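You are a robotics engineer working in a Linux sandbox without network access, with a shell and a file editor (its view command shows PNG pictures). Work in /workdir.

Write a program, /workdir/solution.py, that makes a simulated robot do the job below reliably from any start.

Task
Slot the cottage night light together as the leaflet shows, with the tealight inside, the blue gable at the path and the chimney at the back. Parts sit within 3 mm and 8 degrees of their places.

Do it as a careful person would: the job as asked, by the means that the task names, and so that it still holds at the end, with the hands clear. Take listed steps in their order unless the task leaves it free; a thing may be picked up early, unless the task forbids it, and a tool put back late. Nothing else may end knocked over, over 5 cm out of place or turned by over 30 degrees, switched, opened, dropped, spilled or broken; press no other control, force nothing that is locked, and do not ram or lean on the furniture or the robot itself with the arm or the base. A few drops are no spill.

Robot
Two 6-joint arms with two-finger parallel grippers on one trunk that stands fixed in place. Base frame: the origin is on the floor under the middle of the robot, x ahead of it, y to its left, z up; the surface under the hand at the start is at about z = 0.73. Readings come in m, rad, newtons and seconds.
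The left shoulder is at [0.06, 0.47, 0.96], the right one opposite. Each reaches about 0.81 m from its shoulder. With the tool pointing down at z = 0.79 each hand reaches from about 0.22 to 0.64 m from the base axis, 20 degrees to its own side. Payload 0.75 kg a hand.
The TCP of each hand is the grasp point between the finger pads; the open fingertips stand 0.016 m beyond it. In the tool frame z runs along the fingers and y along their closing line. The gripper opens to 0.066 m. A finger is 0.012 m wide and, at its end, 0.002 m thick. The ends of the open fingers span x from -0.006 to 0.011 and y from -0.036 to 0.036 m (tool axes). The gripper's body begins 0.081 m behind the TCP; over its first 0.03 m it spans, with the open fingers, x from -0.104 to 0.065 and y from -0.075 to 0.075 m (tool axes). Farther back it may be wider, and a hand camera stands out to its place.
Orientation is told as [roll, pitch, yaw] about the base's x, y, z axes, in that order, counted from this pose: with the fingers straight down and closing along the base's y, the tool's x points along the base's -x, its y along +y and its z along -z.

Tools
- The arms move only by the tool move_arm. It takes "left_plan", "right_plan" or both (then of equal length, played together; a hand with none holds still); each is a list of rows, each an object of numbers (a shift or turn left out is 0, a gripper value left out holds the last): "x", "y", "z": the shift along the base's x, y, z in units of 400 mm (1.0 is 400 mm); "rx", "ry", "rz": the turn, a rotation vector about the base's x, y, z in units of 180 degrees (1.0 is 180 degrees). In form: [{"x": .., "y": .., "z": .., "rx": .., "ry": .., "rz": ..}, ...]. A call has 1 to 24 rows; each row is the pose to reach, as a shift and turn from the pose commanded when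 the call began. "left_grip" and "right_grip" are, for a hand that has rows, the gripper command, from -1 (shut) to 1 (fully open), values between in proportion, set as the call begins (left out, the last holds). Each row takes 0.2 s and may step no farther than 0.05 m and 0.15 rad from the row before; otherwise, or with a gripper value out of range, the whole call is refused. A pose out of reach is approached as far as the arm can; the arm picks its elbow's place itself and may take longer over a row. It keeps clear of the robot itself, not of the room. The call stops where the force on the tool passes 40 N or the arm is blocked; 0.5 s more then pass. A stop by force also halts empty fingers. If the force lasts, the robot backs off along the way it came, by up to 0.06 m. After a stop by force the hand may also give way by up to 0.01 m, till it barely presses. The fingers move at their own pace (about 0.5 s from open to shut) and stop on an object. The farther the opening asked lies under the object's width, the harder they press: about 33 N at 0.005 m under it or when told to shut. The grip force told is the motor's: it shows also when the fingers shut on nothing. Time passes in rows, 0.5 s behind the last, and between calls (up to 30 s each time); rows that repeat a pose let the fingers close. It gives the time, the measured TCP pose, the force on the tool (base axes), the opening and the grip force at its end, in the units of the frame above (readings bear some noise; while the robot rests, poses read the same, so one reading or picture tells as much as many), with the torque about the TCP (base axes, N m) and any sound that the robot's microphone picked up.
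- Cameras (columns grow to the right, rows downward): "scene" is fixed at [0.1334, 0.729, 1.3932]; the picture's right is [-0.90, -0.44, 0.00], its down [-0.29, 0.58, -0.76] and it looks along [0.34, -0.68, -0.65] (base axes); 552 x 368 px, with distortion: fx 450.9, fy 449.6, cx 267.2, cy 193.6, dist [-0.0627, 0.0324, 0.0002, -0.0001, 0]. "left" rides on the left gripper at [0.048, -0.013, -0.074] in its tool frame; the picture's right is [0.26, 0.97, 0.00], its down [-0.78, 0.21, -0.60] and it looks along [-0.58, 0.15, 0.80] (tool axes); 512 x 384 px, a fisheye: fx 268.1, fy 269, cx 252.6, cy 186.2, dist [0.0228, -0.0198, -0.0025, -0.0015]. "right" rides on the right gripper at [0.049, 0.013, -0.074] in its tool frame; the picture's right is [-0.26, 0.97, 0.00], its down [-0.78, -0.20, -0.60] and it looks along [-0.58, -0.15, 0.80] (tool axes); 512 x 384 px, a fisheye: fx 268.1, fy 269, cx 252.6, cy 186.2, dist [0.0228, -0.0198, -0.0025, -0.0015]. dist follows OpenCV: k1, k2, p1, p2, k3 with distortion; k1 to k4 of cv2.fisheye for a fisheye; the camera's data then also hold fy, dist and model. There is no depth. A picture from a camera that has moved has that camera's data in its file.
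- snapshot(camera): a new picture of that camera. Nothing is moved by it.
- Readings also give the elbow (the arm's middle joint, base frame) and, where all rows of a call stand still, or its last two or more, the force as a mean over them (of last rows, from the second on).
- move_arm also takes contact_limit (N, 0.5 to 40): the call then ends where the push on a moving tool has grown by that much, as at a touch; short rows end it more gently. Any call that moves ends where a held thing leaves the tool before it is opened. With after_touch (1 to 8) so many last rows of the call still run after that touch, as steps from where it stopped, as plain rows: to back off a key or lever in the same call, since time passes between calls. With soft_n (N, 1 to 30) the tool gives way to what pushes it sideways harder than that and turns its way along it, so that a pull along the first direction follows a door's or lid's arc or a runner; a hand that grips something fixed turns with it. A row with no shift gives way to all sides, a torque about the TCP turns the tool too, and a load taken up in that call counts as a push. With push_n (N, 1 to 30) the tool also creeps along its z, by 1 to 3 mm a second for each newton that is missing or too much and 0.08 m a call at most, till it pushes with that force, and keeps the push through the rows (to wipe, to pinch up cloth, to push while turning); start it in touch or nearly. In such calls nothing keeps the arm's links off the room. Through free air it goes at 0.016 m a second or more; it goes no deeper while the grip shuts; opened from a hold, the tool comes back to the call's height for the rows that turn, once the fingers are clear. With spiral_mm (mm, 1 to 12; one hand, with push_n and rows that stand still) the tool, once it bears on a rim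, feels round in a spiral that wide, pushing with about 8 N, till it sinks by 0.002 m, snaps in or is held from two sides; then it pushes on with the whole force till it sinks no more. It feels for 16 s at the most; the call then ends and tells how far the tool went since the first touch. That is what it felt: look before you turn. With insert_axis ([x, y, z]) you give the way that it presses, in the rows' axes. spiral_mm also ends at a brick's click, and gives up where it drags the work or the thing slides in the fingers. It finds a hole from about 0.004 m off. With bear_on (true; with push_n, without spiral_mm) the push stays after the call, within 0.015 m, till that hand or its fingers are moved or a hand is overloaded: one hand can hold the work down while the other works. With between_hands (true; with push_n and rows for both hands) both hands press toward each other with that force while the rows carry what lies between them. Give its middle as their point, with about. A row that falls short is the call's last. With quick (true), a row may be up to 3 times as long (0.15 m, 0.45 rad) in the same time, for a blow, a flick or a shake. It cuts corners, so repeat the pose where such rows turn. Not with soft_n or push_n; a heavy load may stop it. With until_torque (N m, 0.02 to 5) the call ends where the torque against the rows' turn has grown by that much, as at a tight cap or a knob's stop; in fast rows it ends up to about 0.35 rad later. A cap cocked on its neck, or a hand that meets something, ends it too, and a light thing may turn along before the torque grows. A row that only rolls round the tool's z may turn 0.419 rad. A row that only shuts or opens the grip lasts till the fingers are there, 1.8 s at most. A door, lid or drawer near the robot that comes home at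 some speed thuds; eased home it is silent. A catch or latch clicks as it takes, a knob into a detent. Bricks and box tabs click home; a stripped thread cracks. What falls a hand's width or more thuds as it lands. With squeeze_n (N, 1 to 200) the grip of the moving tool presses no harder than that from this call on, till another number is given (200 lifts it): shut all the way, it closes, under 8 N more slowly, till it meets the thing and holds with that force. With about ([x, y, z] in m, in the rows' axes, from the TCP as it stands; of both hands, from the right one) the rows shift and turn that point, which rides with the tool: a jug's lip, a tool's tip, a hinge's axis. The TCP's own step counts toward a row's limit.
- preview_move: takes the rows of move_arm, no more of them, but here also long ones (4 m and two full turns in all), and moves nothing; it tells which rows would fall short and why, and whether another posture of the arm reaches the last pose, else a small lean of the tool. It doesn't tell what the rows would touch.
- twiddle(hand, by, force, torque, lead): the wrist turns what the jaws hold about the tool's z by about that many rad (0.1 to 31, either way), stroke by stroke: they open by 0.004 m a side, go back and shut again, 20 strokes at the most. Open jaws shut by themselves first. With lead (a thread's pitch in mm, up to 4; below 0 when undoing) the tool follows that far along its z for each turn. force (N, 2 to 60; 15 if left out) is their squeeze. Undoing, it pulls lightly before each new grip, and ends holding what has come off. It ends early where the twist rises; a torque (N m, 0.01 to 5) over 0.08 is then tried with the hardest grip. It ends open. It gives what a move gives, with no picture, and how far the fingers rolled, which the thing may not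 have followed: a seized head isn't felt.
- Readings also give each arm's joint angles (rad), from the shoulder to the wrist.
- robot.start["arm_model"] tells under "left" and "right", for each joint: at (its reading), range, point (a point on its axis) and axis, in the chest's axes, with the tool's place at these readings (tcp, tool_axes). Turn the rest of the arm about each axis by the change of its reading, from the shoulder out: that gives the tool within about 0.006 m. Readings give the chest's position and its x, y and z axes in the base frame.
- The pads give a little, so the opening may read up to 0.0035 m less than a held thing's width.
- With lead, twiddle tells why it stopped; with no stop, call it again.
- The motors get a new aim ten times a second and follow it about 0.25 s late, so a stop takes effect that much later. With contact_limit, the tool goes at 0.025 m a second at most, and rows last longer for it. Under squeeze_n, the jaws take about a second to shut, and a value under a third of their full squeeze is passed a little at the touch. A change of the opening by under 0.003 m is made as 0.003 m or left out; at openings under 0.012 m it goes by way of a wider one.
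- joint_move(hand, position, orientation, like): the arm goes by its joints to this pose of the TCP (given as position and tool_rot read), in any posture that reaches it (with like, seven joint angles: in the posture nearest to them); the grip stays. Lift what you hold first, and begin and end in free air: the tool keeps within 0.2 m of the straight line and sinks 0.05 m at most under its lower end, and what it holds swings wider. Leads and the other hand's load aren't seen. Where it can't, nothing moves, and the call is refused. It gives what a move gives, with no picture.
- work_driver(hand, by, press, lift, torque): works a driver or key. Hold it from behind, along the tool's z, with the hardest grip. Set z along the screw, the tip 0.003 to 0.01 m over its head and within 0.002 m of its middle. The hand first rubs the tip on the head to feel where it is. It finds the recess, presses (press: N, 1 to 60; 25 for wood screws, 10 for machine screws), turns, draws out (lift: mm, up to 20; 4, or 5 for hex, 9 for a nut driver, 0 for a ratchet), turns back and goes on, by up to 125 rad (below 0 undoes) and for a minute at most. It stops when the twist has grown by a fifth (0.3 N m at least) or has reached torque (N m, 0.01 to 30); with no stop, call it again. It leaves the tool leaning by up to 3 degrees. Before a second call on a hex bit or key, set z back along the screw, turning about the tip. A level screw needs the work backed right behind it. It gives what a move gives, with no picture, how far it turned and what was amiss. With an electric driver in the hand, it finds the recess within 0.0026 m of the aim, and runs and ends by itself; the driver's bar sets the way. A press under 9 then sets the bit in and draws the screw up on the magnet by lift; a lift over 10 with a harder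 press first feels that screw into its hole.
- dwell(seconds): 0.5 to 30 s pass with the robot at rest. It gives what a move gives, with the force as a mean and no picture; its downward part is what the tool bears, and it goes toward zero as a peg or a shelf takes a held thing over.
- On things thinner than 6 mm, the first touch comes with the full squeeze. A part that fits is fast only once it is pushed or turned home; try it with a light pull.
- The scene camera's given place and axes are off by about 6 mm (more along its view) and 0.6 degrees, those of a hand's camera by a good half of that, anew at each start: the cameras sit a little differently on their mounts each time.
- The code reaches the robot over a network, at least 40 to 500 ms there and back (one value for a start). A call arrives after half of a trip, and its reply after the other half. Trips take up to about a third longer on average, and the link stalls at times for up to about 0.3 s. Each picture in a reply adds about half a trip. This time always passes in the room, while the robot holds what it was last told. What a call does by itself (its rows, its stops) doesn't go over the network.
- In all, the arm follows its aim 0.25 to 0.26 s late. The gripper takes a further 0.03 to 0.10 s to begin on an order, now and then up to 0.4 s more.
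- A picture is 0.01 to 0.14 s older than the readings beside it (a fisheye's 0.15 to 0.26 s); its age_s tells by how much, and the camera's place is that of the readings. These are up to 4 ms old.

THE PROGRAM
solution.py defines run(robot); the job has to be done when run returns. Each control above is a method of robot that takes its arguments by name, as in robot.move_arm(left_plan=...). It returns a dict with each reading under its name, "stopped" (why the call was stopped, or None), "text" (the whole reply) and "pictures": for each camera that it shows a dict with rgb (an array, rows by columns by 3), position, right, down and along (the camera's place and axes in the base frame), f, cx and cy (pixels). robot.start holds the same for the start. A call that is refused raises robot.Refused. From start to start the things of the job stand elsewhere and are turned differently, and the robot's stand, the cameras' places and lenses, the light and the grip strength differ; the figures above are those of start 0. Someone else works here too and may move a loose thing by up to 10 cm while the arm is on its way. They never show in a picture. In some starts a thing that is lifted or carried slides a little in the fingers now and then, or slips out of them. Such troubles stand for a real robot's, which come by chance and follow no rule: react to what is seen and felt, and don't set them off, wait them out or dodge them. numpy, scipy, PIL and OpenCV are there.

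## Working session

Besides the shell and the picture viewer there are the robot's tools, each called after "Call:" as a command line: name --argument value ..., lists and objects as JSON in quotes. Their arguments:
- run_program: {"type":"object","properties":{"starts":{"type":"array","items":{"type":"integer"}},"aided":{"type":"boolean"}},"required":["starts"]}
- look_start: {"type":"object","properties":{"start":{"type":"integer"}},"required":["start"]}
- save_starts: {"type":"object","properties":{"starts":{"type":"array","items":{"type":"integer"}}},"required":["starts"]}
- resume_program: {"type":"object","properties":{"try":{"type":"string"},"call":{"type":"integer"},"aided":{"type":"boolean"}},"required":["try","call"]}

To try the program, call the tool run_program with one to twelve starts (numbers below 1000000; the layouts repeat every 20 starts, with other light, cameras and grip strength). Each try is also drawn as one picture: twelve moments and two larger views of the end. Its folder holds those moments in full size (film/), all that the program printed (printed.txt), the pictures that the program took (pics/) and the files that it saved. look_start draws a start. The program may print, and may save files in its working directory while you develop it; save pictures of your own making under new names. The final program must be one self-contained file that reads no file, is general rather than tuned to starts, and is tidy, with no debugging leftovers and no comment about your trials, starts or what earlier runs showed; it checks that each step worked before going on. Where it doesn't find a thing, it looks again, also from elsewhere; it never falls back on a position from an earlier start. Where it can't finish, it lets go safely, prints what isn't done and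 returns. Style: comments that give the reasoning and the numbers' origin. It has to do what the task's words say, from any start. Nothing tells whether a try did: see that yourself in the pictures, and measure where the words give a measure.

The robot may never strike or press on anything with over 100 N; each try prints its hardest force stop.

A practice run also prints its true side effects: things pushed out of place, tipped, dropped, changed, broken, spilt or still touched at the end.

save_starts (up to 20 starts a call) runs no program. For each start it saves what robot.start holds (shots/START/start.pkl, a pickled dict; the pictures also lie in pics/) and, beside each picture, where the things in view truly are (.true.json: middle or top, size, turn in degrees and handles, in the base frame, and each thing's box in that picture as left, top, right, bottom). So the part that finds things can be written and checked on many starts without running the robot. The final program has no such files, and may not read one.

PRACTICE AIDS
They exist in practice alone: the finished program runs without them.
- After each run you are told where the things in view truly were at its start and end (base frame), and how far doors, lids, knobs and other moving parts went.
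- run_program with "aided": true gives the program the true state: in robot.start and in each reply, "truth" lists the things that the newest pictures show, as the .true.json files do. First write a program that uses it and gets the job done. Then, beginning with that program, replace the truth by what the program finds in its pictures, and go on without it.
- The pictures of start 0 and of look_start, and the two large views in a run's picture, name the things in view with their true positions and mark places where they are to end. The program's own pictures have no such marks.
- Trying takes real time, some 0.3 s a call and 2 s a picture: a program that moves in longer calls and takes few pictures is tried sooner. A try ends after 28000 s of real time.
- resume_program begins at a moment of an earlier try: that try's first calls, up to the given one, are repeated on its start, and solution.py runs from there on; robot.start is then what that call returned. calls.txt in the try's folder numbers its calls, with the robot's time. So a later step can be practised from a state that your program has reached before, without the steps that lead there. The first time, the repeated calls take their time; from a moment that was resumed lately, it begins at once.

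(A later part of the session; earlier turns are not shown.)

```bash
cd /workdir; cat src/15_belief.py src/20_vision.py src/35_kit.py
```

```text
# ---------------------------------------------------------------------------------------------
# Belief: one Kalman filter holds the errors of both arms, of their cameras and of all things
# ---------------------------------------------------------------------------------------------

class Belief:
    def __init__(self):
        self.frames = []
        self.covariance = np.zeros((0, 0))

    def root(self):
        """A matrix that turns independent unit errors into errors of all the frames."""
        values, vectors = np.linalg.eigh(self.covariance)
        return vectors[:, values > 1e-11] * np.sqrt(values[values > 1e-11])

    def correct(self, change, covariance):
        for frame in self.frames:
            frame.absorb(change[frame.slot])
        self.covariance = covariance

    def observe(self, frame, seen, camera, doubt):
        """The camera, taken to be where it is believed, saw the frame at the pose seen."""
        slope = adjoint(inv(frame.pose())) @ (frame.twists() - camera.twists())
        gain = self.covariance @ slope.T @ np.linalg.inv(slope @ self.covariance @ slope.T + np.diag(doubt ** 2))
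        self.correct(gain @ as_six(inv(frame.pose()) @ seen), self.covariance - gain @ slope @ self.covariance)

    def saved(self):
        return self.covariance.copy(), [dict(vars(frame)) for frame in self.frames]

    def restore(self, saved):
        self.covariance = saved[0].copy()
        for frame, fields in zip(self.frames, saved[1]):
            vars(frame).update(fields)


class Frame:
    """A pose in its parent's frame, with six errors in the belief: a shift and a turn in its own axes."""

    def __init__(self, belief, parent=None, local=np.eye(4), doubt=np.zeros(6)):
        self.belief = belief
        self.slot = slice(len(belief.covariance), len(belief.covariance) + 6)
        belief.frames.append(self)
        belief.covariance = np.pad(belief.covariance, (0, 6))
        self.attach(parent, local, doubt)

    def attach(self, parent, local, doubt):
        self.parent, self.local = parent, local
        self.fade(0)
        self.loosen(doubt)

    def fade(self, kept):
        self.belief.covariance[self.slot] *= kept
        self.belief.covariance[:, self.slot] *= kept

    def loosen(self, doubt, axes=None):
        """Adds doubt, in the frame's own axes or in those of another pose in the room."""
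        root = np.diag(doubt) if axes is None else adjoint(inv(self.pose()) @ axes) * doubt
        self.belief.covariance[self.slot, self.slot] += root @ root.T

    def absorb(self, change):
        self.local = self.local @ nudge(change)

    def pose(self, change=None):
        local = self.local if change is None else self.local @ nudge(change[self.slot])
        return local if self.parent is None else self.parent.pose(change) @ local

    def twists(self, change=None):
        """How the frame moves in the room with each error of the belief."""
        twists = np.zeros((6, len(self.belief.covariance))) if self.parent is None else self.parent.twists(change)
        twists[:, self.slot] = adjoint(self.pose(change))
        return twists

    def doubt(self, other):
        """The standard deviations of this frame's pose against another's, in its own axes."""
        slope = adjoint(inv(self.pose())) @ (self.twists() - other.twists())
        return np.sqrt(np.diag(slope @ self.belief.covariance @ slope.T).clip(0))


class Body(Frame):
    """A frame with a shape. It hides and obstructs only while its place is known."""

    enough = 0.5  # of its edges have to be found in a picture; clutter alone gives up to about 0.35

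    def __init__(self, belief, name, shape, parent=None):
        super().__init__(belief, parent)
        self.name, self.shape, self.known = name, shape, parent is not None

    def middle(self):
        return carry(self.pose(), self.shape.middle)


# ---------------------------------------------------------------------------------------------
# Vision: shapes are fitted to the edges in the hand cameras' pictures
# ---------------------------------------------------------------------------------------------

def sample(image, uv):
    """The image at these pixel places, of any leading shape."""
    flat_uv = uv.reshape(len(uv), -1, 2).astype(np.float32)
    values = cv2.remap(image, flat_uv, None, cv2.INTER_LINEAR, borderMode=cv2.BORDER_REPLICATE)
    return values.reshape(uv.shape[:-1] + image.shape[2:])


def tint(rgb):
    logs = np.log(rgb + 8.0)  # the 8 keeps the grain of dark pixels from passing for colour
    return logs[..., ::2] - logs[..., 1:2]


def likeness(tints, surfaces):
    """0 to 1: how well these tints go with these surfaces."""
    known = TINTS[surfaces]
    return np.exp(-0.5 * (((tints - known[..., :2]) / known[..., 2:]) ** 2).sum(-1))


def table_tint(rgb):
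    """The commonest tint among the light pixels is that of the grey table."""
    small = cv2.blur(rgb.astype(np.float32), (5, 5))[::3, ::3].reshape(-1, 3)
    tints = tint(small[(small.max(1) < 250) & (small[:, 1] > np.percentile(small[:, 1], 55))])
    middle = np.array([0.0, -0.05])
    for width in (0.08, 0.05, 0.03, 0.03, 0.03):
        weights = np.exp(-0.5 * (norm(tints - middle) / width) ** 2) + 1e-12
        middle = weights @ tints / weights.sum()
    return middle


def hidden(points, eye, screens):
    """Which points the screens, each a shape and its pose, hide from the eye."""
    result = np.zeros(len(points), bool)
    sight = unit(points - eye)
    for shape, T in screens:
        middle = carry(T, shape.middle) - eye
        k = np.nonzero(~result & (middle @ middle - (sight @ middle) ** 2 < shape.radius ** 2))[0]
        if len(k):
            result[k] = shape.hides(carry(inv(T), points[k]), carry(inv(T), eye))
    return result


class Lens:
    """OpenCV's fisheye."""

    def __init__(self, data):
        self.focal = np.array([data["f"], data["fy"]])
        self.centre = np.array([data["cx"], data["cy"]])
        self.bend = np.asarray(data["dist"], float)
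        self.size = np.array(data["rgb"].shape[1::-1])

    def pixels(self, points):
        across = np.hypot(points[..., 0], points[..., 1]) + 1e-12
        angle = np.arctan2(across, points[..., 2]).clip(0, 1.3)
        scale = angle * (1 + angle ** 2 * np.polyval(self.bend[::-1], angle ** 2)) / across
        return points[..., :2] * scale[..., None] * self.focal + self.centre

    def shows(self, points, screens=(), border=4):
        """Which points lie in the picture and behind no screen, all in the camera's frame."""
        uv = self.pixels(points)
        seen = (uv > border).all(1) & (uv < self.size - 1 - border).all(1)
        seen &= norm((uv - self.centre) / self.focal) < 0.98  # farther out the lens goes black
        seen[seen] = ~hidden(points[seen], np.zeros(3), screens)
        return seen


class Picture:
    """A picture with its colour cast taken out, and the frame of the camera that took it."""

    def __init__(self, rgb, cast, lens, camera):
        self.rgb = (rgb * np.exp([-cast[0], 0, -cast[1]])).astype(np.float32)
        self.lens, self.camera = lens, camera


class Edges:
    """The visible pieces of one shape's edges, and the steps in the picture that may be theirs."""

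    def __init__(self, picture, shape, T, screens):
        self.picture = picture
        lens = picture.lens
        sight = inv(T)[:3, 3] - shape.points
        distance = norm(sight)
        facing = np.einsum("nij,nj->ni", shape.normals, sight) / distance[:, None]
        with np.errstate(invalid="ignore"):
            wide = shape.widths * facing * lens.focal[0] / distance[:, None]  # in pixels
        front = facing > 0
        k = np.nonzero(np.where(shape.smooth, front[:, 0] != front[:, 1], front.any(1)))[0]
        k = k[lens.shows(carry(T, shape.points[k]), screens)]
        # Side a is the face that shows wider; side b is the other face, or what lies behind.
        a = np.argmax(np.where(front[k], wide[k], -1), axis=1)
        wide_a, wide_b = wide[k, a], np.where(front[k, 1 - a], wide[k, 1 - a], np.inf)
        surfaces = np.c_[shape.surfaces[k, a], np.where(front[k, 1 - a] & (wide_b > 0.7), shape.surfaces[k, 1 - a], ANY)]
        points = carry(T, shape.points[k])
        uv = lens.pixels(points)
        along = lens.pixels(points + shape.spans[k] @ T[:3, :3].T) - uv
        inward = lens.pixels(points + shape.ways[k, a] @ T[:3, :3].T * 1e-4) - uv
        across = unit(along)[:, ::-1] * (1, -1)
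        across *= np.where((across * inward).sum(1) > 0, -1, 1)[:, None]
        # A face that shows narrower than two pixels melts into its neighbours.
        keep = (wide_a > 2) & ((wide_b > 2) | (wide_b <= 0.7)) & (norm(along) > 0.5)
        self.index, self.uv, self.across, self.surfaces = k[keep], uv[keep], across[keep], surfaces[keep]
        self.weights = np.minimum(norm(along[keep]) / 3, 1)
        # Faces of one paint may be lit alike, so their crease need not show.
        self.telling = self.weights * (self.surfaces[:, 0] != self.surfaces[:, 1])
        points = points[keep]
        pull = np.stack([((lens.pixels(points + step) - self.uv) * self.across).sum(1)
                         for step in np.eye(3) * 1e-5], axis=1) / 1e-5
        self.by_twist = np.hstack([pull, np.cross(points, pull)])  # pixels across, for a twist in the camera's frame

    def search(self, reach):
        """Keeps for each piece the three likeliest steps within reach (pixels) across it."""
        steps = np.arange(-np.ceil(reach) - 2.5, np.ceil(reach) + 2.6, 0.5)
        line = self.uv[:, None] + steps[:, None] * self.across[:, None]
        along = self.across[:, None, ::-1] * (1, -1)
        colours = sum(sample(self.picture.rgb, line + k * along) for k in (-1, 0, 1)) / 3
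        slope = norm(colours[:, 2:] - colours[:, :-2])[:, 2:-2] + norm(colours[:, 4:] - colours[:, :-4])[:, 1:-1] / 2
        before, here, after = slope[:, :-2], slope[:, 1:-1], slope[:, 2:]
        side_a, side_b = colours[:, :-8], colours[:, 8:]
        strength = here / (colours[:, 4:-4].mean(-1) + 30)
        score = strength ** 2 / (strength ** 2 + 0.15 ** 2) * ((here > before) & (here >= after))
        inner, outer = self.surfaces.T[:, :, None]
        score *= (0.03 + 0.97 * likeness(tint(side_a), inner) ** 0.5) * (0.03 + 0.97 * likeness(tint(side_b), outer) ** 0.5)
        # An outline seldom has the same strong paint behind it; such a step is rather a crease.
        score *= 1 - 0.7 * ((outer == ANY) & np.isin(inner, (RED, GREEN, BLUE, CLAY))) * likeness(tint(side_b), inner) ** 0.5
        rank = SHADES[inner] - SHADES[outer]
        lighter = np.where(np.isin(inner, (GRIP, BLACK)) & (outer == ANY), -1, np.where(np.abs(rank) >= 2, np.sign(rank), 0))
        score *= np.where((side_a - side_b).sum(-1) * lighter < 0, 0.03, 1)
        peak = steps[4:-4] + 0.25 * ((before - after) / np.minimum(before - 2 * here + after, -1e-6)).clip(-1, 1)
        best = np.argsort(-score, axis=1)[:, :3]
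        self.offsets, self.scores = np.take_along_axis(peak, best, 1), np.take_along_axis(score, best, 1)


class Fit:
    """Finds the change of the belief that lays the wanted bodies' edges on the pictures' edges.

    It works on x, the errors counted in their standard deviations. The belief stays as it is until
    accept() is called. With a seed above 0 the search begins at a random place within the doubt.
    """

    STRAY = 0.08  # a step that scores less than this is as likely to be clutter

    def __init__(self, pictures, wanted, seed=0):
        self.pictures, self.wanted, self.belief = pictures, wanted, wanted[0].belief
        self.root = self.belief.root()
        self.random = np.random.default_rng(seed)
        self.x = self.random.normal(size=self.root.shape[1]) * (0.8 if seed else 0)
        self.information = np.eye(len(self.x))
        self.hits = np.zeros(0, bool)
        for step, size in ((self.sweep, 1), (self.sweep, 0.3), (self.polish, 1.2), (self.polish, 0.6)):
            if not self.linearise(size if step == self.sweep else 0):
                break
            step(size)

    def linearise(self, share):
        change = self.root @ self.x
        poses = {body: body.pose(change) for body in self.belief.frames
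                 if isinstance(body, Body) and (body.known or body in self.wanted)}
        self.found, slopes = [], []
        for picture in self.pictures:
            view = inv(picture.camera.pose(change))
            screens = [(body.shape, view @ T) for body, T in poses.items()]
            for body in self.wanted:
                edges = Edges(picture, body.shape, view @ poses[body], screens)
                if len(edges.uv):
                    twists = adjoint(view) @ (body.twists(change) - picture.camera.twists(change))
                    slopes.append(edges.by_twist @ (twists @ self.root))
                    edges.search(np.clip(2.5 * share * np.percentile(norm(slopes[-1]), 80), 3, 24))
                    self.found.append((body, edges))
        if self.found:
            self.slope = np.vstack(slopes)  # pixels for each standard deviation
            self.offsets, self.scores, self.weights = (np.concatenate([getattr(edges, field) for _, edges in self.found])
                                                       for field in ("offsets", "scores", "weights"))
        return self.found

    def sweep(self, share):
        """Tries many x at once and draws them together, so that a wrong edge can't trap the fit."""
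        k = self.random.permutation(len(self.slope))[:400]
        variances, ways = np.linalg.eigh(self.slope[k].T @ self.slope[k] / len(k))
        ways = ways.T[variances > (0.35 / share) ** 2][-10:]  # the few ways in which the doubt shows
        if not len(ways):
            return
        slope, offsets, scores = (a.astype(np.float32) for a in (self.slope[k] @ ways.T, self.offsets[k], self.scores[k]))
        weights = self.weights[k] * len(self.slope) / len(k)
        middle, root = np.zeros(len(ways)), np.eye(len(ways)) * share
        for _ in range(7):
            tries = middle + self.random.normal(size=(300, len(middle))) @ root.T
            tries[0] = middle
            blur = max(1.0, 0.35 * np.median(norm(slope @ root)))
            miss = ((tries @ slope.T).astype(np.float32)[..., None] - offsets) / np.float32(blur)
            merit = (scores / (1 + miss * miss)).max(-1) @ weights / 2 - 0.5 * ((tries + ways @ self.x) ** 2).sum(1)
            best = tries[np.argsort(-merit)[:30]]
            middle = best.mean(0)
            root = np.linalg.cholesky(0.75 * np.atleast_2d(np.cov(best.T)) + 0.25 * root @ root.T)
        self.x += middle @ ways

    def polish(self, blur):
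        """Least squares on the steps near the edges, each weighted by how likely it is the right one."""
        move = np.zeros(len(self.x))
        for _ in range(6):
            miss = self.offsets - (self.slope @ move)[:, None]
            trust = self.scores * np.exp(-0.5 * (miss / blur) ** 2)
            trust /= trust.sum(1, keepdims=True) + self.STRAY
            # Neighbouring pieces share their errors, so each counts as good to one pixel only.
            self.information = self.slope.T @ ((self.weights * trust.sum(1))[:, None] * self.slope) + np.eye(len(move))
            move += np.linalg.solve(self.information, self.slope.T @ (self.weights * (trust * miss).sum(1)) - move - self.x)
        self.x += move
        self.hits = (self.scores * (np.abs(miss) < 1.0)).max(1) > 0.15

    def count(self, body, paint=None):
        """How many pieces of the body's edges, or of those of one paint, were found, and how many should show."""
        found = total = first = 0
        for other, edges in self.found:
            if other is body:
                weights = edges.telling if paint is None else edges.telling * (edges.surfaces == paint).any(1)
                found += weights @ self.hits[first:first + len(edges.uv)]
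                total += weights.sum()
            first += len(edges.uv)
        return found, total

    def support(self, body, paint=None):
        """The share of the body's edges that were found; a few pieces alone don't count for much."""
        found, total = self.count(body, paint)
        return found / (total + 4)

    def misses(self, body):
        return self.count(body)[1] > 12 and self.support(body) < body.enough

    def merit(self):
        return sum(2 * found - total for found, total in map(self.count, self.wanted)) - 0.5 * self.x @ self.x

    def accept(self):
        self.belief.correct(self.root @ self.x, self.root @ np.linalg.solve(self.information, self.root.T))


# ---------------------------------------------------------------------------------------------
# The things of the job: how they look, how they may lie, how they are held and where they go
# ---------------------------------------------------------------------------------------------

PINCH = np.array([2.5, 0, 13]) * MM  # where the fingertips meet, in the tool's frame
X, Y = np.eye(3)[:2]
HALF_TURN = flat(yaw=np.pi)
SPINS = np.array([flat(yaw=angle) for angle in np.arange(24) * 15 * DEG])
LEANS = range(-44, 45, 4)


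def at(x, y, z=0.0, degrees=0.0):
    return flat(x * MM, y * MM, z * MM, degrees * DEG)


class Grasp:
    """A tool pose in a thing's frame, the thing's width there, and the opening with which the fingers come and go.

    A makeshift grasp is for picking up a fallen part or passing it between the hands, not for slotting it in.
    """

    def __init__(self, tool, width, opening, makeshift):
        self.tool, self.width, self.opening, self.makeshift = tool, width, opening, makeshift


def grasps_at(point, closing, width, leans, way=-UP, play=10, makeshift=False, spins=(np.eye(4),)):
    """Grasps that pinch a point (mm), pointing that way but for a lean of so many degrees, either way round."""
    grasps = []
    for spin, lean, side in product(spins, leans, (-1, 1)):
        axis = rot(closing * lean * DEG) @ way
        turn = np.c_[np.cross(side * closing, axis), side * closing, axis]
        # A leaning fingertip dips with its corner, so the pinch is drawn back by as much.
        tool = pose(np.array(point) * MM - 0.005 * abs(np.sin(lean * DEG)) * way - turn @ PINCH, turn)
        grasps.append(Grasp(spin @ tool, width * MM, (width + play) * MM, makeshift))
    return grasps


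class Thing(Body):
    """paints: its colours. downs: the own directions that point down as it rests, the usual one first.
    twins: the poses in which it looks the same. seat: its place on the base. gates: the heights
    above that (mm) at which it has to find its way into a hole or onto its mates."""

    def __init__(self, belief, name, shape, paints, downs=(-UP,), twins=(np.eye(4), HALF_TURN), grasps=(),
                 seat=None, gates=(0,), mates=()):
        super().__init__(belief, name, shape)
        self.paints, self.downs, self.twins = paints, unit(downs), np.array(twins)
        self.grasps, self.seat, self.mates = grasps, seat, mates
        self.gates, self.entry = np.multiply(gates, MM), gates[0] * MM
        self.round = len(twins) > 2
        self.squeeze = 20 if self.round else 200  # N; the tealight's thin plastic may keep a dent from the full squeeze
        if self.round and WHITE in paints:
            self.enough = 0.4  # in the shade of fingers or walls its soft white edges fade
        self.double = None  # a pose in which it looks nearly the same
        self.home = None  # a panel's rack, and its place there
        self.racked = self.seated = False
        self.failures = 0


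def flat_part(belief, name, shape, paint, seat, grasps, edges, faces, gates=(9.5,), mates=()):
    """A panel. As a makeshift it is pinched across its edges (x, z, closing line, width) or on its faces (x, z)."""
    grasps = list(grasps)
    for (x, z, closing, width), side in product(edges, (-1, 1)):
        grasps += grasps_at((x, 1.5 * side, z), closing, width, (-12, 0, 12), -side * Y, 7, True)
    for x, z in faces:
        grasps += grasps_at((x, 0, z), Y, 4, range(0, 360, 20), makeshift=True)
    return Thing(belief, name, shape, [paint], (Y, -Y), grasps=grasps, seat=seat, gates=gates, mates=mates)


def round_part(belief, name, shape, paints, downs, seat, waist, foot, entry, mates=()):
    """It is held by its waist and, as a makeshift, by its foot; each is a height and the width there."""
    grasps = grasps_at((0, 0, waist[0]), Y, waist[1], range(0, 131, 10), spins=SPINS)
    grasps += grasps_at((0, 0, foot[0]), Y, foot[1], range(-105, 1, 15), UP, makeshift=True, spins=SPINS)
    return Thing(belief, name, shape, paints, downs, SPINS, grasps, seat, (entry,), mates)


def make_kit(belief):
    """The base, the two racks, and the parts in the leaflet's order."""
    def upright(*points):
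        return [grasp for x, z in points for grasp in grasps_at((x, 0, z), Y, 4, LEANS)]

    # The base is too wide for the grip, so it is pinched between its edge and the recess or a fence slot.
    holds = grasps_at((0, 60.5, -4), Y, 39.2, LEANS, play=12)
    holds += [grasp for x, _ in FENCE_SLOTS for grasp in grasps_at((x, -73.7, -3), Y, 12.7, LEANS, play=2.6)]
    base = Thing(belief, "base", base_shape(), [WOOD], grasps=holds)
    racks = [Thing(belief, name, rack_shape(), [SLATE]) for name in ("left rack", "right rack")]

    tealight = round_part(belief, "tealight", tealight_shape(), [WHITE, FLAME], (-UP, X, (1, 0, 1.03)),
                          at(*RECESS, -10), (16, 38), (7, 38), 10)
    gables = [flat_part(belief, name, gable_shape(paint == BLUE), paint, at(*slot), upright((0, 62)), [(0, -7.5, X, 40)], [(0, 3)])
              for name, paint, slot in zip(("blue gable", "window gable"), (BLUE, PLY), GABLE_SLOTS)]
    walls = [flat_part(belief, "side wall", wall_shape(), PLY, at(x, RECESS[1], 0, 90), upright((0, 33)),
                       [(24, 26, UP, 52), (-24, 26, UP, 52)], [(22, 10), (-22, 10)], (58, 26), gables)
             for x in (-36, 36)]

    eaves = [grasp for side in (-1, 1) for grasp in grasps_at(
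        (44 * side, 0, -34), unit((PITCH * side, 0, 1)), 3.1, range(-90, 91, 15), unit((-side, 0, PITCH)), makeshift=True)]
    roof = Thing(belief, "roof", roof_shape(), [RED], (-UP, (1, 0, 0.87), (-1, 0, 0.87), Y, -Y), [np.eye(4)],
                 grasps_at((0, 0, 4), X, 10.8, range(-56, 57, 8)) + eaves, at(*RECESS, 88), (12,), gables + walls)
    pot = round_part(belief, "chimney pot", pot_shape(), [CLAY], (-UP, (1, 0, -0.08), UP),
                     roof.seat @ at(*PEG), (19, 21.2), (7, 17.6), 10.5, [roof])
    roof.double, pot.double = HALF_TURN, pose((0, 0, 27 * MM), rot(np.pi * X))

    tabbed = [flat_part(belief, "tabbed tree half", tabbed_shape(), GREEN, at(*slot), upright((0, 24), (0, 42)),
                        [(0, -7.5, X, 24)], [(0, 0)])
              for slot in TREE_SLOTS]
    # A pointed half is held beside its middle, where the prongs of the other half won't meet the fingers.
    beside = [grasp for side in (-1, 1) for grasp in grasps_at((12 * side, 0, 21), side * Y, 4, range(20, 51, 6))]
    pointed = [flat_part(belief, "pointed tree half", pointed_shape(), GREEN, at(*slot, 0, 90), beside,
                         [(0, 0, X, 48)], [(13, 7), (-13, 7), (0, 48)], (59.5, 30), [mate])
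               for slot, mate in zip(TREE_SLOTS, tabbed)]
    snowman = round_part(belief, "snowman", snowman_shape(), [WHITE, BLACK], (-UP, (1, 0, 0.08), UP),
                         at(*SNOWMAN_HOLE), (6, 22.4), (-7, 12.6), 10)
    fences = [flat_part(belief, "fence", fence_shape(), WHITE, at(*slot), upright((0, 14), (-12.5, 14), (12.5, 14)),
                        [(0, -7.5, X, 36)], [(21, 7), (-21, 7)])
              for slot in FENCE_SLOTS[::-1]]

    # At first the panels stand in their racks, in slots 8 mm deep.
    for pair, y, z in ((gables, 96, 1.5), (walls, 29, -8), (tabbed, -34, 1.5), (fences, -96, 1.5)):
        for part, x in zip(pair, (-60, 60)):
            part.home, part.racked = (racks[0], at(x, y, z)), True
    for part, y in zip(pointed, (30, 95)):
        part.home, part.racked = (racks[1], at(75, y, -8)), True
    return base, racks, [tealight, *gables, *walls, roof, pot, *tabbed, *pointed, snowman, *fences]
```

```bash
cd /workdir; cat src/30_arm.py
```

```text
# ---------------------------------------------------------------------------------------------
# Kinematics, from robot.start["arm_model"]. All joints at 0 point the arm straight up.
# ---------------------------------------------------------------------------------------------

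UPPER_ARM, FOREARM, HAND = np.array([0.0596, 0, 0.3]), 0.3, 0.1997
STRETCH = 0.592  # from shoulder to wrist; the robot gives up about 0.006 m farther out
# The joints' ranges less a margin for their errors. The wrist always bends one way and stays clear
# of straight, so the robot's own choice of joint angles is the one that is planned here.
LOWEST, HIGHEST = np.array([-2.0, -1.2, 0.3, -1.9, 0.3, -2.93]), np.array([2.0, 1.17, 2.75, 1.9, 2.1, 2.93])
DOWNWARD = np.diag([-1.0, 1, -1])  # the tool's axes at roll = pitch = yaw = 0


def about(axis, angle):
    """Rotations about y (axis 1) or z (axis 2) for any number of angles."""
    i, j = (axis + 1) % 3, (axis + 2) % 3
    R = np.zeros(np.shape(angle) + (3, 3))
    R[..., axis, axis] = 1
    R[..., i, i] = R[..., j, j] = np.cos(angle)
    R[..., j, i], R[..., i, j] = np.sin(angle), -np.sin(angle)
    return R


JOINT_AXES = (2, 1, 1, 2, 1, 2)


def links(q):
    """Each link's rotation, the elbow and the wrist, seen from the shoulder."""
    turns = [about(2, q[..., 0])]
    for joint in range(1, 6):
        turns.append(turns[-1] @ about(JOINT_AXES[joint], q[..., joint]))
    elbow = turns[1] @ UPPER_ARM
    return turns, elbow, elbow + FOREARM * turns[2][..., 2]


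def forward(q):
    turns, _, wrist = links(q)
    T = np.zeros(q.shape[:-1] + (4, 4))
    T[..., :3, :3], T[..., :3, 3], T[..., 3, 3] = turns[5], wrist + HAND * turns[5][..., 2], 1
    return T


def joint_twists(q):
    turns, elbow, wrist = links(q)
    axes = np.array([R[:, axis] for R, axis in zip(turns, JOINT_AXES)])
    return np.vstack([np.cross([0 * elbow, 0 * elbow, elbow, wrist, wrist, wrist], axes).T, axes.T])


def inverse(T):
    """The joint angles for poses seen from the shoulder; the elbow is straight where they lie too far."""
    x, y, z = np.moveaxis(T[..., :3, 3] - HAND * T[..., :3, 2], -1, 0)
    upper, crook = norm(UPPER_ARM), np.arctan2(UPPER_ARM[0], UPPER_ARM[2])
    bend = np.arccos(((x * x + y * y + z * z - upper ** 2 - FOREARM ** 2) / (2 * upper * FOREARM)).clip(-1, 1))
    waist = np.arctan2(y, x)
    lift = np.arctan2(np.hypot(x, y), z) - np.arctan2(FOREARM * np.sin(bend), upper + FOREARM * np.cos(bend)) - crook
    M = np.swapaxes(about(2, waist) @ about(1, lift + bend + crook), -1, -2) @ T[..., :3, :3]
    return np.stack([waist, lift, bend + crook, np.arctan2(M[..., 1, 2], M[..., 0, 2]),
                     np.arccos(M[..., 2, 2].clip(-1, 1)), np.arctan2(M[..., 2, 1], -M[..., 2, 0])], -1)


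def allowed(q, spare=0.0):
    """Whether the arm can stand so, with so many radians to spare at each joint."""
    turns, _, wrist = links(q)
    # The corners of the camera on the hand's back, which must keep off the forearm when the wrist bends far.
    corners = np.swapaxes(turns[2], -1, -2) @ turns[5] @ np.array([[-0.104, -0.104], [-0.03, 0.03], [0.05, 0.05]])
    clear = ((np.hypot(corners[..., 0, :], corners[..., 1, :]) > 0.05 + 0.1 * spare) | (corners[..., 2, :] > 0)).all(-1)
    return clear & (q > LOWEST + spare).all(-1) & (q < HIGHEST - spare).all(-1) & (norm(wrist) < STRETCH - 0.1 * spare)


def tool_pose(x, y, z, yaw=0.0, pitch=0.0, roll=0.0):
    return pose((x, y, z), Rotation.from_euler("xyz", [roll, pitch, yaw]).as_matrix() @ DOWNWARD)


class Chain(Frame):
    """The joints. Their zeros are off by up to some degrees; local holds those six offsets."""

    angles = np.zeros(6)

    def absorb(self, change):
        self.local = self.local + change

    def true_angles(self, change):
        return self.angles + self.local + (0 if change is None else change[self.slot])

    def pose(self, change=None):
        return self.parent.pose(change) @ forward(self.true_angles(change))

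    def twists(self, change=None):
        twists = self.parent.twists(change)
        twists[:, self.slot] = adjoint(self.parent.pose(change)) @ joint_twists(self.true_angles(change))
        return twists


# ---------------------------------------------------------------------------------------------
# A hand: its readings, its camera and its moves
# ---------------------------------------------------------------------------------------------

FULLY_OPEN = 0.066
STIFFNESS = 800  # N/m: how hard the hand presses down for the way that its command lies beyond it


class Trouble(Exception):
    """A step didn't work. The text says what was seen or felt."""


class Hopeless(Exception):
    """There is no use in trying again."""


class Hand:
    # What the model of the arm leaves unexplained, and the travel over which that changes.
    LEFT_OVER, LEFT_OVER_TRAVEL = spread(0.6, 0.6, 0.6, 0.12, 0.12, 0.12), 0.15
    # Friction: a joint starts to move only when its command is this far (rad) ahead of it.
    PLAY = np.array([2.7, 14, 7.3, 2.4, 3.4, 2.3]) * 1e-3
    GAINS = np.array([43, 265, 227, 78, 37, 10.4])  # N m for each radian that a joint trails its command

    def __init__(self, robot, belief, name):
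        self.robot, self.name, self.side = robot, name, 1 if name == "left" else -1
        self.origin = pose((0.06, 0.47 * self.side, 0.96))
        self.shoulder = Frame(belief, None, self.origin, spread(3, 3, 2, 0.2, 0.2, 0.2))
        self.chain = Chain(belief, self.shoulder, np.zeros(6), np.array([1.0, 0.5, 0.5, 2.5, 2.5, 2.5]) * DEG)
        self.tool = Frame(belief, self.chain, np.eye(4), self.LEFT_OVER)
        self.fingers = [Body(belief, "finger", finger_shape(side), self.tool) for side in (-1, 1)]
        self.housing = Body(belief, "gripper", housing_shape(), self.tool)
        self.limbs = [Body(belief, "arm", solid(sides), self.shoulder)
                      for sides in (((-30, 85), (-45, 45), (120, 330)), ((-32, 32), (-40, 40), (-30, 320)))]
        self.read(robot.start)
        data = robot.start["pictures"][name]
        given = pose(data["position"], Rotation.from_matrix(np.c_[data["right"], data["down"], data["along"]]).as_matrix())
        self.camera = Frame(belief, self.tool, inv(self.origin @ forward(self.angles)) @ given,
                            spread(2.2, 2.2, 3.7, 0.35, 0.35, 0.35))
        self.lens, self.casts = Lens(data), []
        self.held = self.grasp = None
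        self.partner = None
        self.command = None  # the commanded joint angles, as reckoned from the rows that were sent

    @property
    def angles(self):
        return self.chain.angles

    def read(self, reply):
        roll, pitch, yaw = reply[self.name + "_tool_rot"]
        angles = inverse(inv(self.origin) @ tool_pose(*reply[self.name + "_position"], yaw, pitch, roll))
        distance, angle = apart(forward(angles), forward(self.angles))
        self.chain.angles = angles
        kept = np.exp(-((distance + 0.1 * angle) / self.LEFT_OVER_TRAVEL) ** 1.5 - 0.005)
        self.tool.local = nudge(as_six(self.tool.local) * kept)
        self.tool.fade(kept)
        self.tool.loosen(self.LEFT_OVER * np.sqrt(1 - kept ** 2))
        self.opening, self.squeeze = max(reply[self.name + "_opening"], 0.0), reply[self.name + "_grasp_force"]
        for body, local in zip(self.fingers + self.limbs, self.finger_poses(self.opening) + self.limb_poses(angles)):
            body.local = local

    def call(self, tool, **arguments):
        try:
            reply = getattr(self.robot, tool)(**arguments)
        except self.robot.Refused as refusal:
            raise Trouble(f"a move of the {self.name} arm was refused: {refusal}") from None
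        self.read(reply)
        self.partner.read(reply)  # an arm at rest creeps by some millimetres
        return reply

    @staticmethod
    def finger_poses(opening):
        return [pose((0, side * opening / 2, 0)) for side in (-1, 1)]

    def limb_poses(self, angles):
        turns, elbow, _ = links(angles + self.chain.local)
        return [pose(turn=turns[1]), pose(elbow, turns[2])]

    def pose(self, angles=None):
        """Where the tool truly is, or would be at these readings."""
        return self.shoulder.pose() @ forward((self.angles if angles is None else angles) + self.chain.local) @ self.tool.local

    def angles_for(self, T):
        return inverse(inv(self.shoulder.pose()) @ T @ inv(self.tool.local)) - self.chain.local

    def gripper(self, T, opening):
        """The two fingers and the housing at a tool pose, as shapes with their poses."""
        poses = [T @ local for local in self.finger_poses(opening)] + [T]
        return [(body.shape, T) for body, T in zip(self.fingers + [self.housing], poses)]

    def solids(self, angles=None, opening=None):
        """The gripper and the two links."""
        angles = self.angles if angles is None else angles
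        limbs = [(body.shape, self.shoulder.pose() @ local) for body, local in zip(self.limbs, self.limb_poses(angles))]
        return self.gripper(self.pose(angles), self.opening if opening is None else opening) + limbs

    def load(self, angles=None):
        return [(self.held.shape, self.pose(angles) @ self.held.local)] if self.held else []

    def arrived(self, angles):
        """The arm's solids at the end of a way: with its load, or with the fingers open."""
        return self.solids(angles, None if self.held else FULLY_OPEN) + self.load(angles)

    def develop(self, rgb):
        if len(self.casts) < 7:
            self.casts.append(table_tint(rgb))
        return Picture(rgb, np.median(self.casts, axis=0), self.lens, self.camera)

    def snapshot(self):
        return self.develop(self.robot.snapshot(camera=self.name)["pictures"][self.name]["rgb"])

    @staticmethod
    def middle(angles):
        """The command that holds the joints here without leaning on their friction; the arm sags under its weight."""
        _, elbow, wrist = links(angles)
        elbow, wrist = (about(2, -angles[0]) @ np.c_[elbow, wrist])[0]
        return angles - np.array([0, 0.036 * wrist, 0.027 * (wrist - elbow), 0, 0, 0])

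    def lead(self):
        return (self.command - self.middle(self.angles)).clip(-self.PLAY, self.PLAY)

    def learn(self, before):
        """After a free move a joint that moved is at the end of its play, and any other within it. Tells how
        far the reckoned command is from that, and takes off a little of it, as each call scatters by 1 to 2 mm."""
        moved = self.angles - before
        lead = np.where(np.abs(moved) > 0.002, np.sign(moved) * self.PLAY, self.lead())
        reckoned, felt = forward(self.command), forward(self.middle(self.angles) + lead)
        distance, _ = apart(reckoned, felt)
        self.command = inverse(between(reckoned, felt, 0.001 / max(distance, 0.004)))
        return distance

    def take_over(self):
        """Rows count from the commanded pose, which isn't told; a joint move to where the hand is sets it."""
        self.command = self.angles  # what a stop leaves it at
        command = self.middle(self.angles)
        T = self.origin @ forward(command)
        self.call("joint_move", hand=self.name, position=T[:3, 3].tolist(),
                  orientation=Rotation.from_matrix(T[:3, :3] @ DOWNWARD).as_euler("xyz").tolist())
        self.command = command

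    def send(self, commands, **options):
        """Plays commanded joint angles, a row each, putting in rows where a step would be too long."""
        poses = [forward(self.command)]
        for T in forward(np.array(commands)):
            start = poses[-1]
            distance, angle = apart(start, T)
            count = int(max(distance / 0.048, angle / 0.145)) + 1
            poses += [between(start, T, (i + 1) / count) for i in range(count)]
        for first in range(0, len(poses) - 1, 24):
            start = poses[first]
            rows = [np.r_[(T[:3, 3] - start[:3, 3]) / 0.4, rot_vector(T[:3, :3] @ start[:3, :3].T) / np.pi]
                    for T in poses[first + 1:first + 25]]
            plan = [dict(zip(("x", "y", "z", "rx", "ry", "rz"), row.tolist())) for row in rows]
            reply = self.call("move_arm", **{self.name + "_plan": plan}, **options)
            if reply["stopped"]:
                self.take_over()
                raise Trouble(f"the {self.name} arm was stopped: {reply['stopped']}")
        self.command = np.array(commands[-1])

    def follow(self, path, rest=1, **options):
        """Moves through joint angles with each command ahead of its joint by the play, so that friction doesn't hold it back."""
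        last, lead, commands = self.angles, self.lead(), []
        for angles in path:
            moving = np.abs(angles - last) > 0.001  # less is within the noise of the readings
            lead = np.where(moving, np.sign(angles - last) * self.PLAY, lead)
            last = np.where(moving, angles, last)
            commands.append(self.middle(angles) + lead)
        self.send(commands + commands[-1:] * rest, **options)

    def line(self, T, step=0.015):
        """Joint angles along the straight way to a pose."""
        start = self.pose()
        distance, angle = apart(start, T)
        count = int(max(distance / step, angle / 0.08)) + 1
        path = self.angles_for(np.array([between(start, T, (i + 1) / count) for i in range(count)]))
        if not allowed(path, -0.04).all():
            raise Trouble(f"the {self.name} arm can't reach there")
        return path

    def slopes(self, point):
        """How a point that rides with the tool shifts, and how the tool turns, with each joint."""
        return adjoint(pose(-point) @ self.shoulder.pose()) @ joint_twists(self.angles + self.chain.local)

    def pressing(self):
        """About how many newtons the hand presses down: what the command leads by beyond the play."""
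        beyond = self.command - self.middle(self.angles) - self.lead()
        return -STIFFNESS * self.slopes(self.pose()[:3, 3])[2] @ beyond

    def settle(self, T, tip, within=0.5, force=4):
        """Brings the tip (a point in the tool's frame) to its place at T within so many millimetres, but
        stops when it presses down with that force.

        Only short calls are free of scatter, and turning the shoulder or the elbow back takes a long
        one. So the hand comes down in small steps, and the wrist makes up for small misses.
        """
        if not allowed(self.angles_for(T), -0.04):
            raise Trouble(f"the {self.name} arm can't reach there")
        tolerance, tries, sinking = spread(within, within, 2.5 * within, within, within, 0.8 * within), 8, True
        while tries and self.pressing() < force + 2 * sinking:  # friction alone may pass for 2 N
            now, lead, touching = self.pose(), self.lead(), self.pressing() > 2
            miss = np.r_[carry(T, tip) - carry(now, tip), rot_vector(T[:3, :3] @ now[:3, :3].T)]
            if (np.abs(miss) < tolerance).all():
                break
            slopes, push = self.slopes(carry(now, tip)), 0
            tries -= touching or miss[2] > -tolerance[2]
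            if touching and miss[2] < 0:
                # A command that merely lay lower would also press outward, so 1.5 N more are asked as torques.
                push, miss[2] = -1.5 * slopes[2] / self.GAINS, 0
            miss[2] = max(miss[2], -0.004)
            miss /= max(1, norm(miss[:3]) / 0.01, norm(miss[3:]) / 0.06)  # the slopes hold for short steps only
            used = np.ones(6, bool)
            while True:
                step = np.zeros(6)
                step[used] = np.linalg.lstsq(slopes[:, used] / tolerance[:, None], miss / tolerance, rcond=None)[0]
                slack = np.sign(step) * self.PLAY - lead
                worth = np.where(used, np.abs(step) / (0.0005 + 0.1 * np.abs(slack)), np.inf)
                if worth.min() >= 1 or used.sum() <= 2:
                    break
                used[np.argmin(worth)] = False
            before, command = self.angles, self.command + 0.7 * step + 0.8 * slack * used + push
            if not allowed(command, -0.06) or apart(forward(command), forward(self.middle(before)))[0] > 0.03:
                raise Trouble(f"the {self.name} hand doesn't follow its command")
            self.send([command])
            sinking = (self.pose() - now)[2, 3] < -0.0007
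            if (self.pose() - now)[2, 3] < 0.4 * miss[2] < 0:
                self.learn(before)

    def hold(self, thing):
        """The grasp as it is now; the thing may have slid or turned between the fingers."""
        return Grasp(inv(thing.pose()) @ self.pose(), self.grasp.width, self.grasp.opening, self.grasp.makeshift)

    def relax(self):
        """Takes the command back to where the hand is, so that it neither presses nor creeps."""
        self.send([self.middle(self.angles)] * 2)

    def grip(self, opening, **options):
        self.send([self.command] * 4, **{self.name + "_grip": float(np.clip(2 * opening / FULLY_OPEN - 1, -1, 1))}, **options)
```

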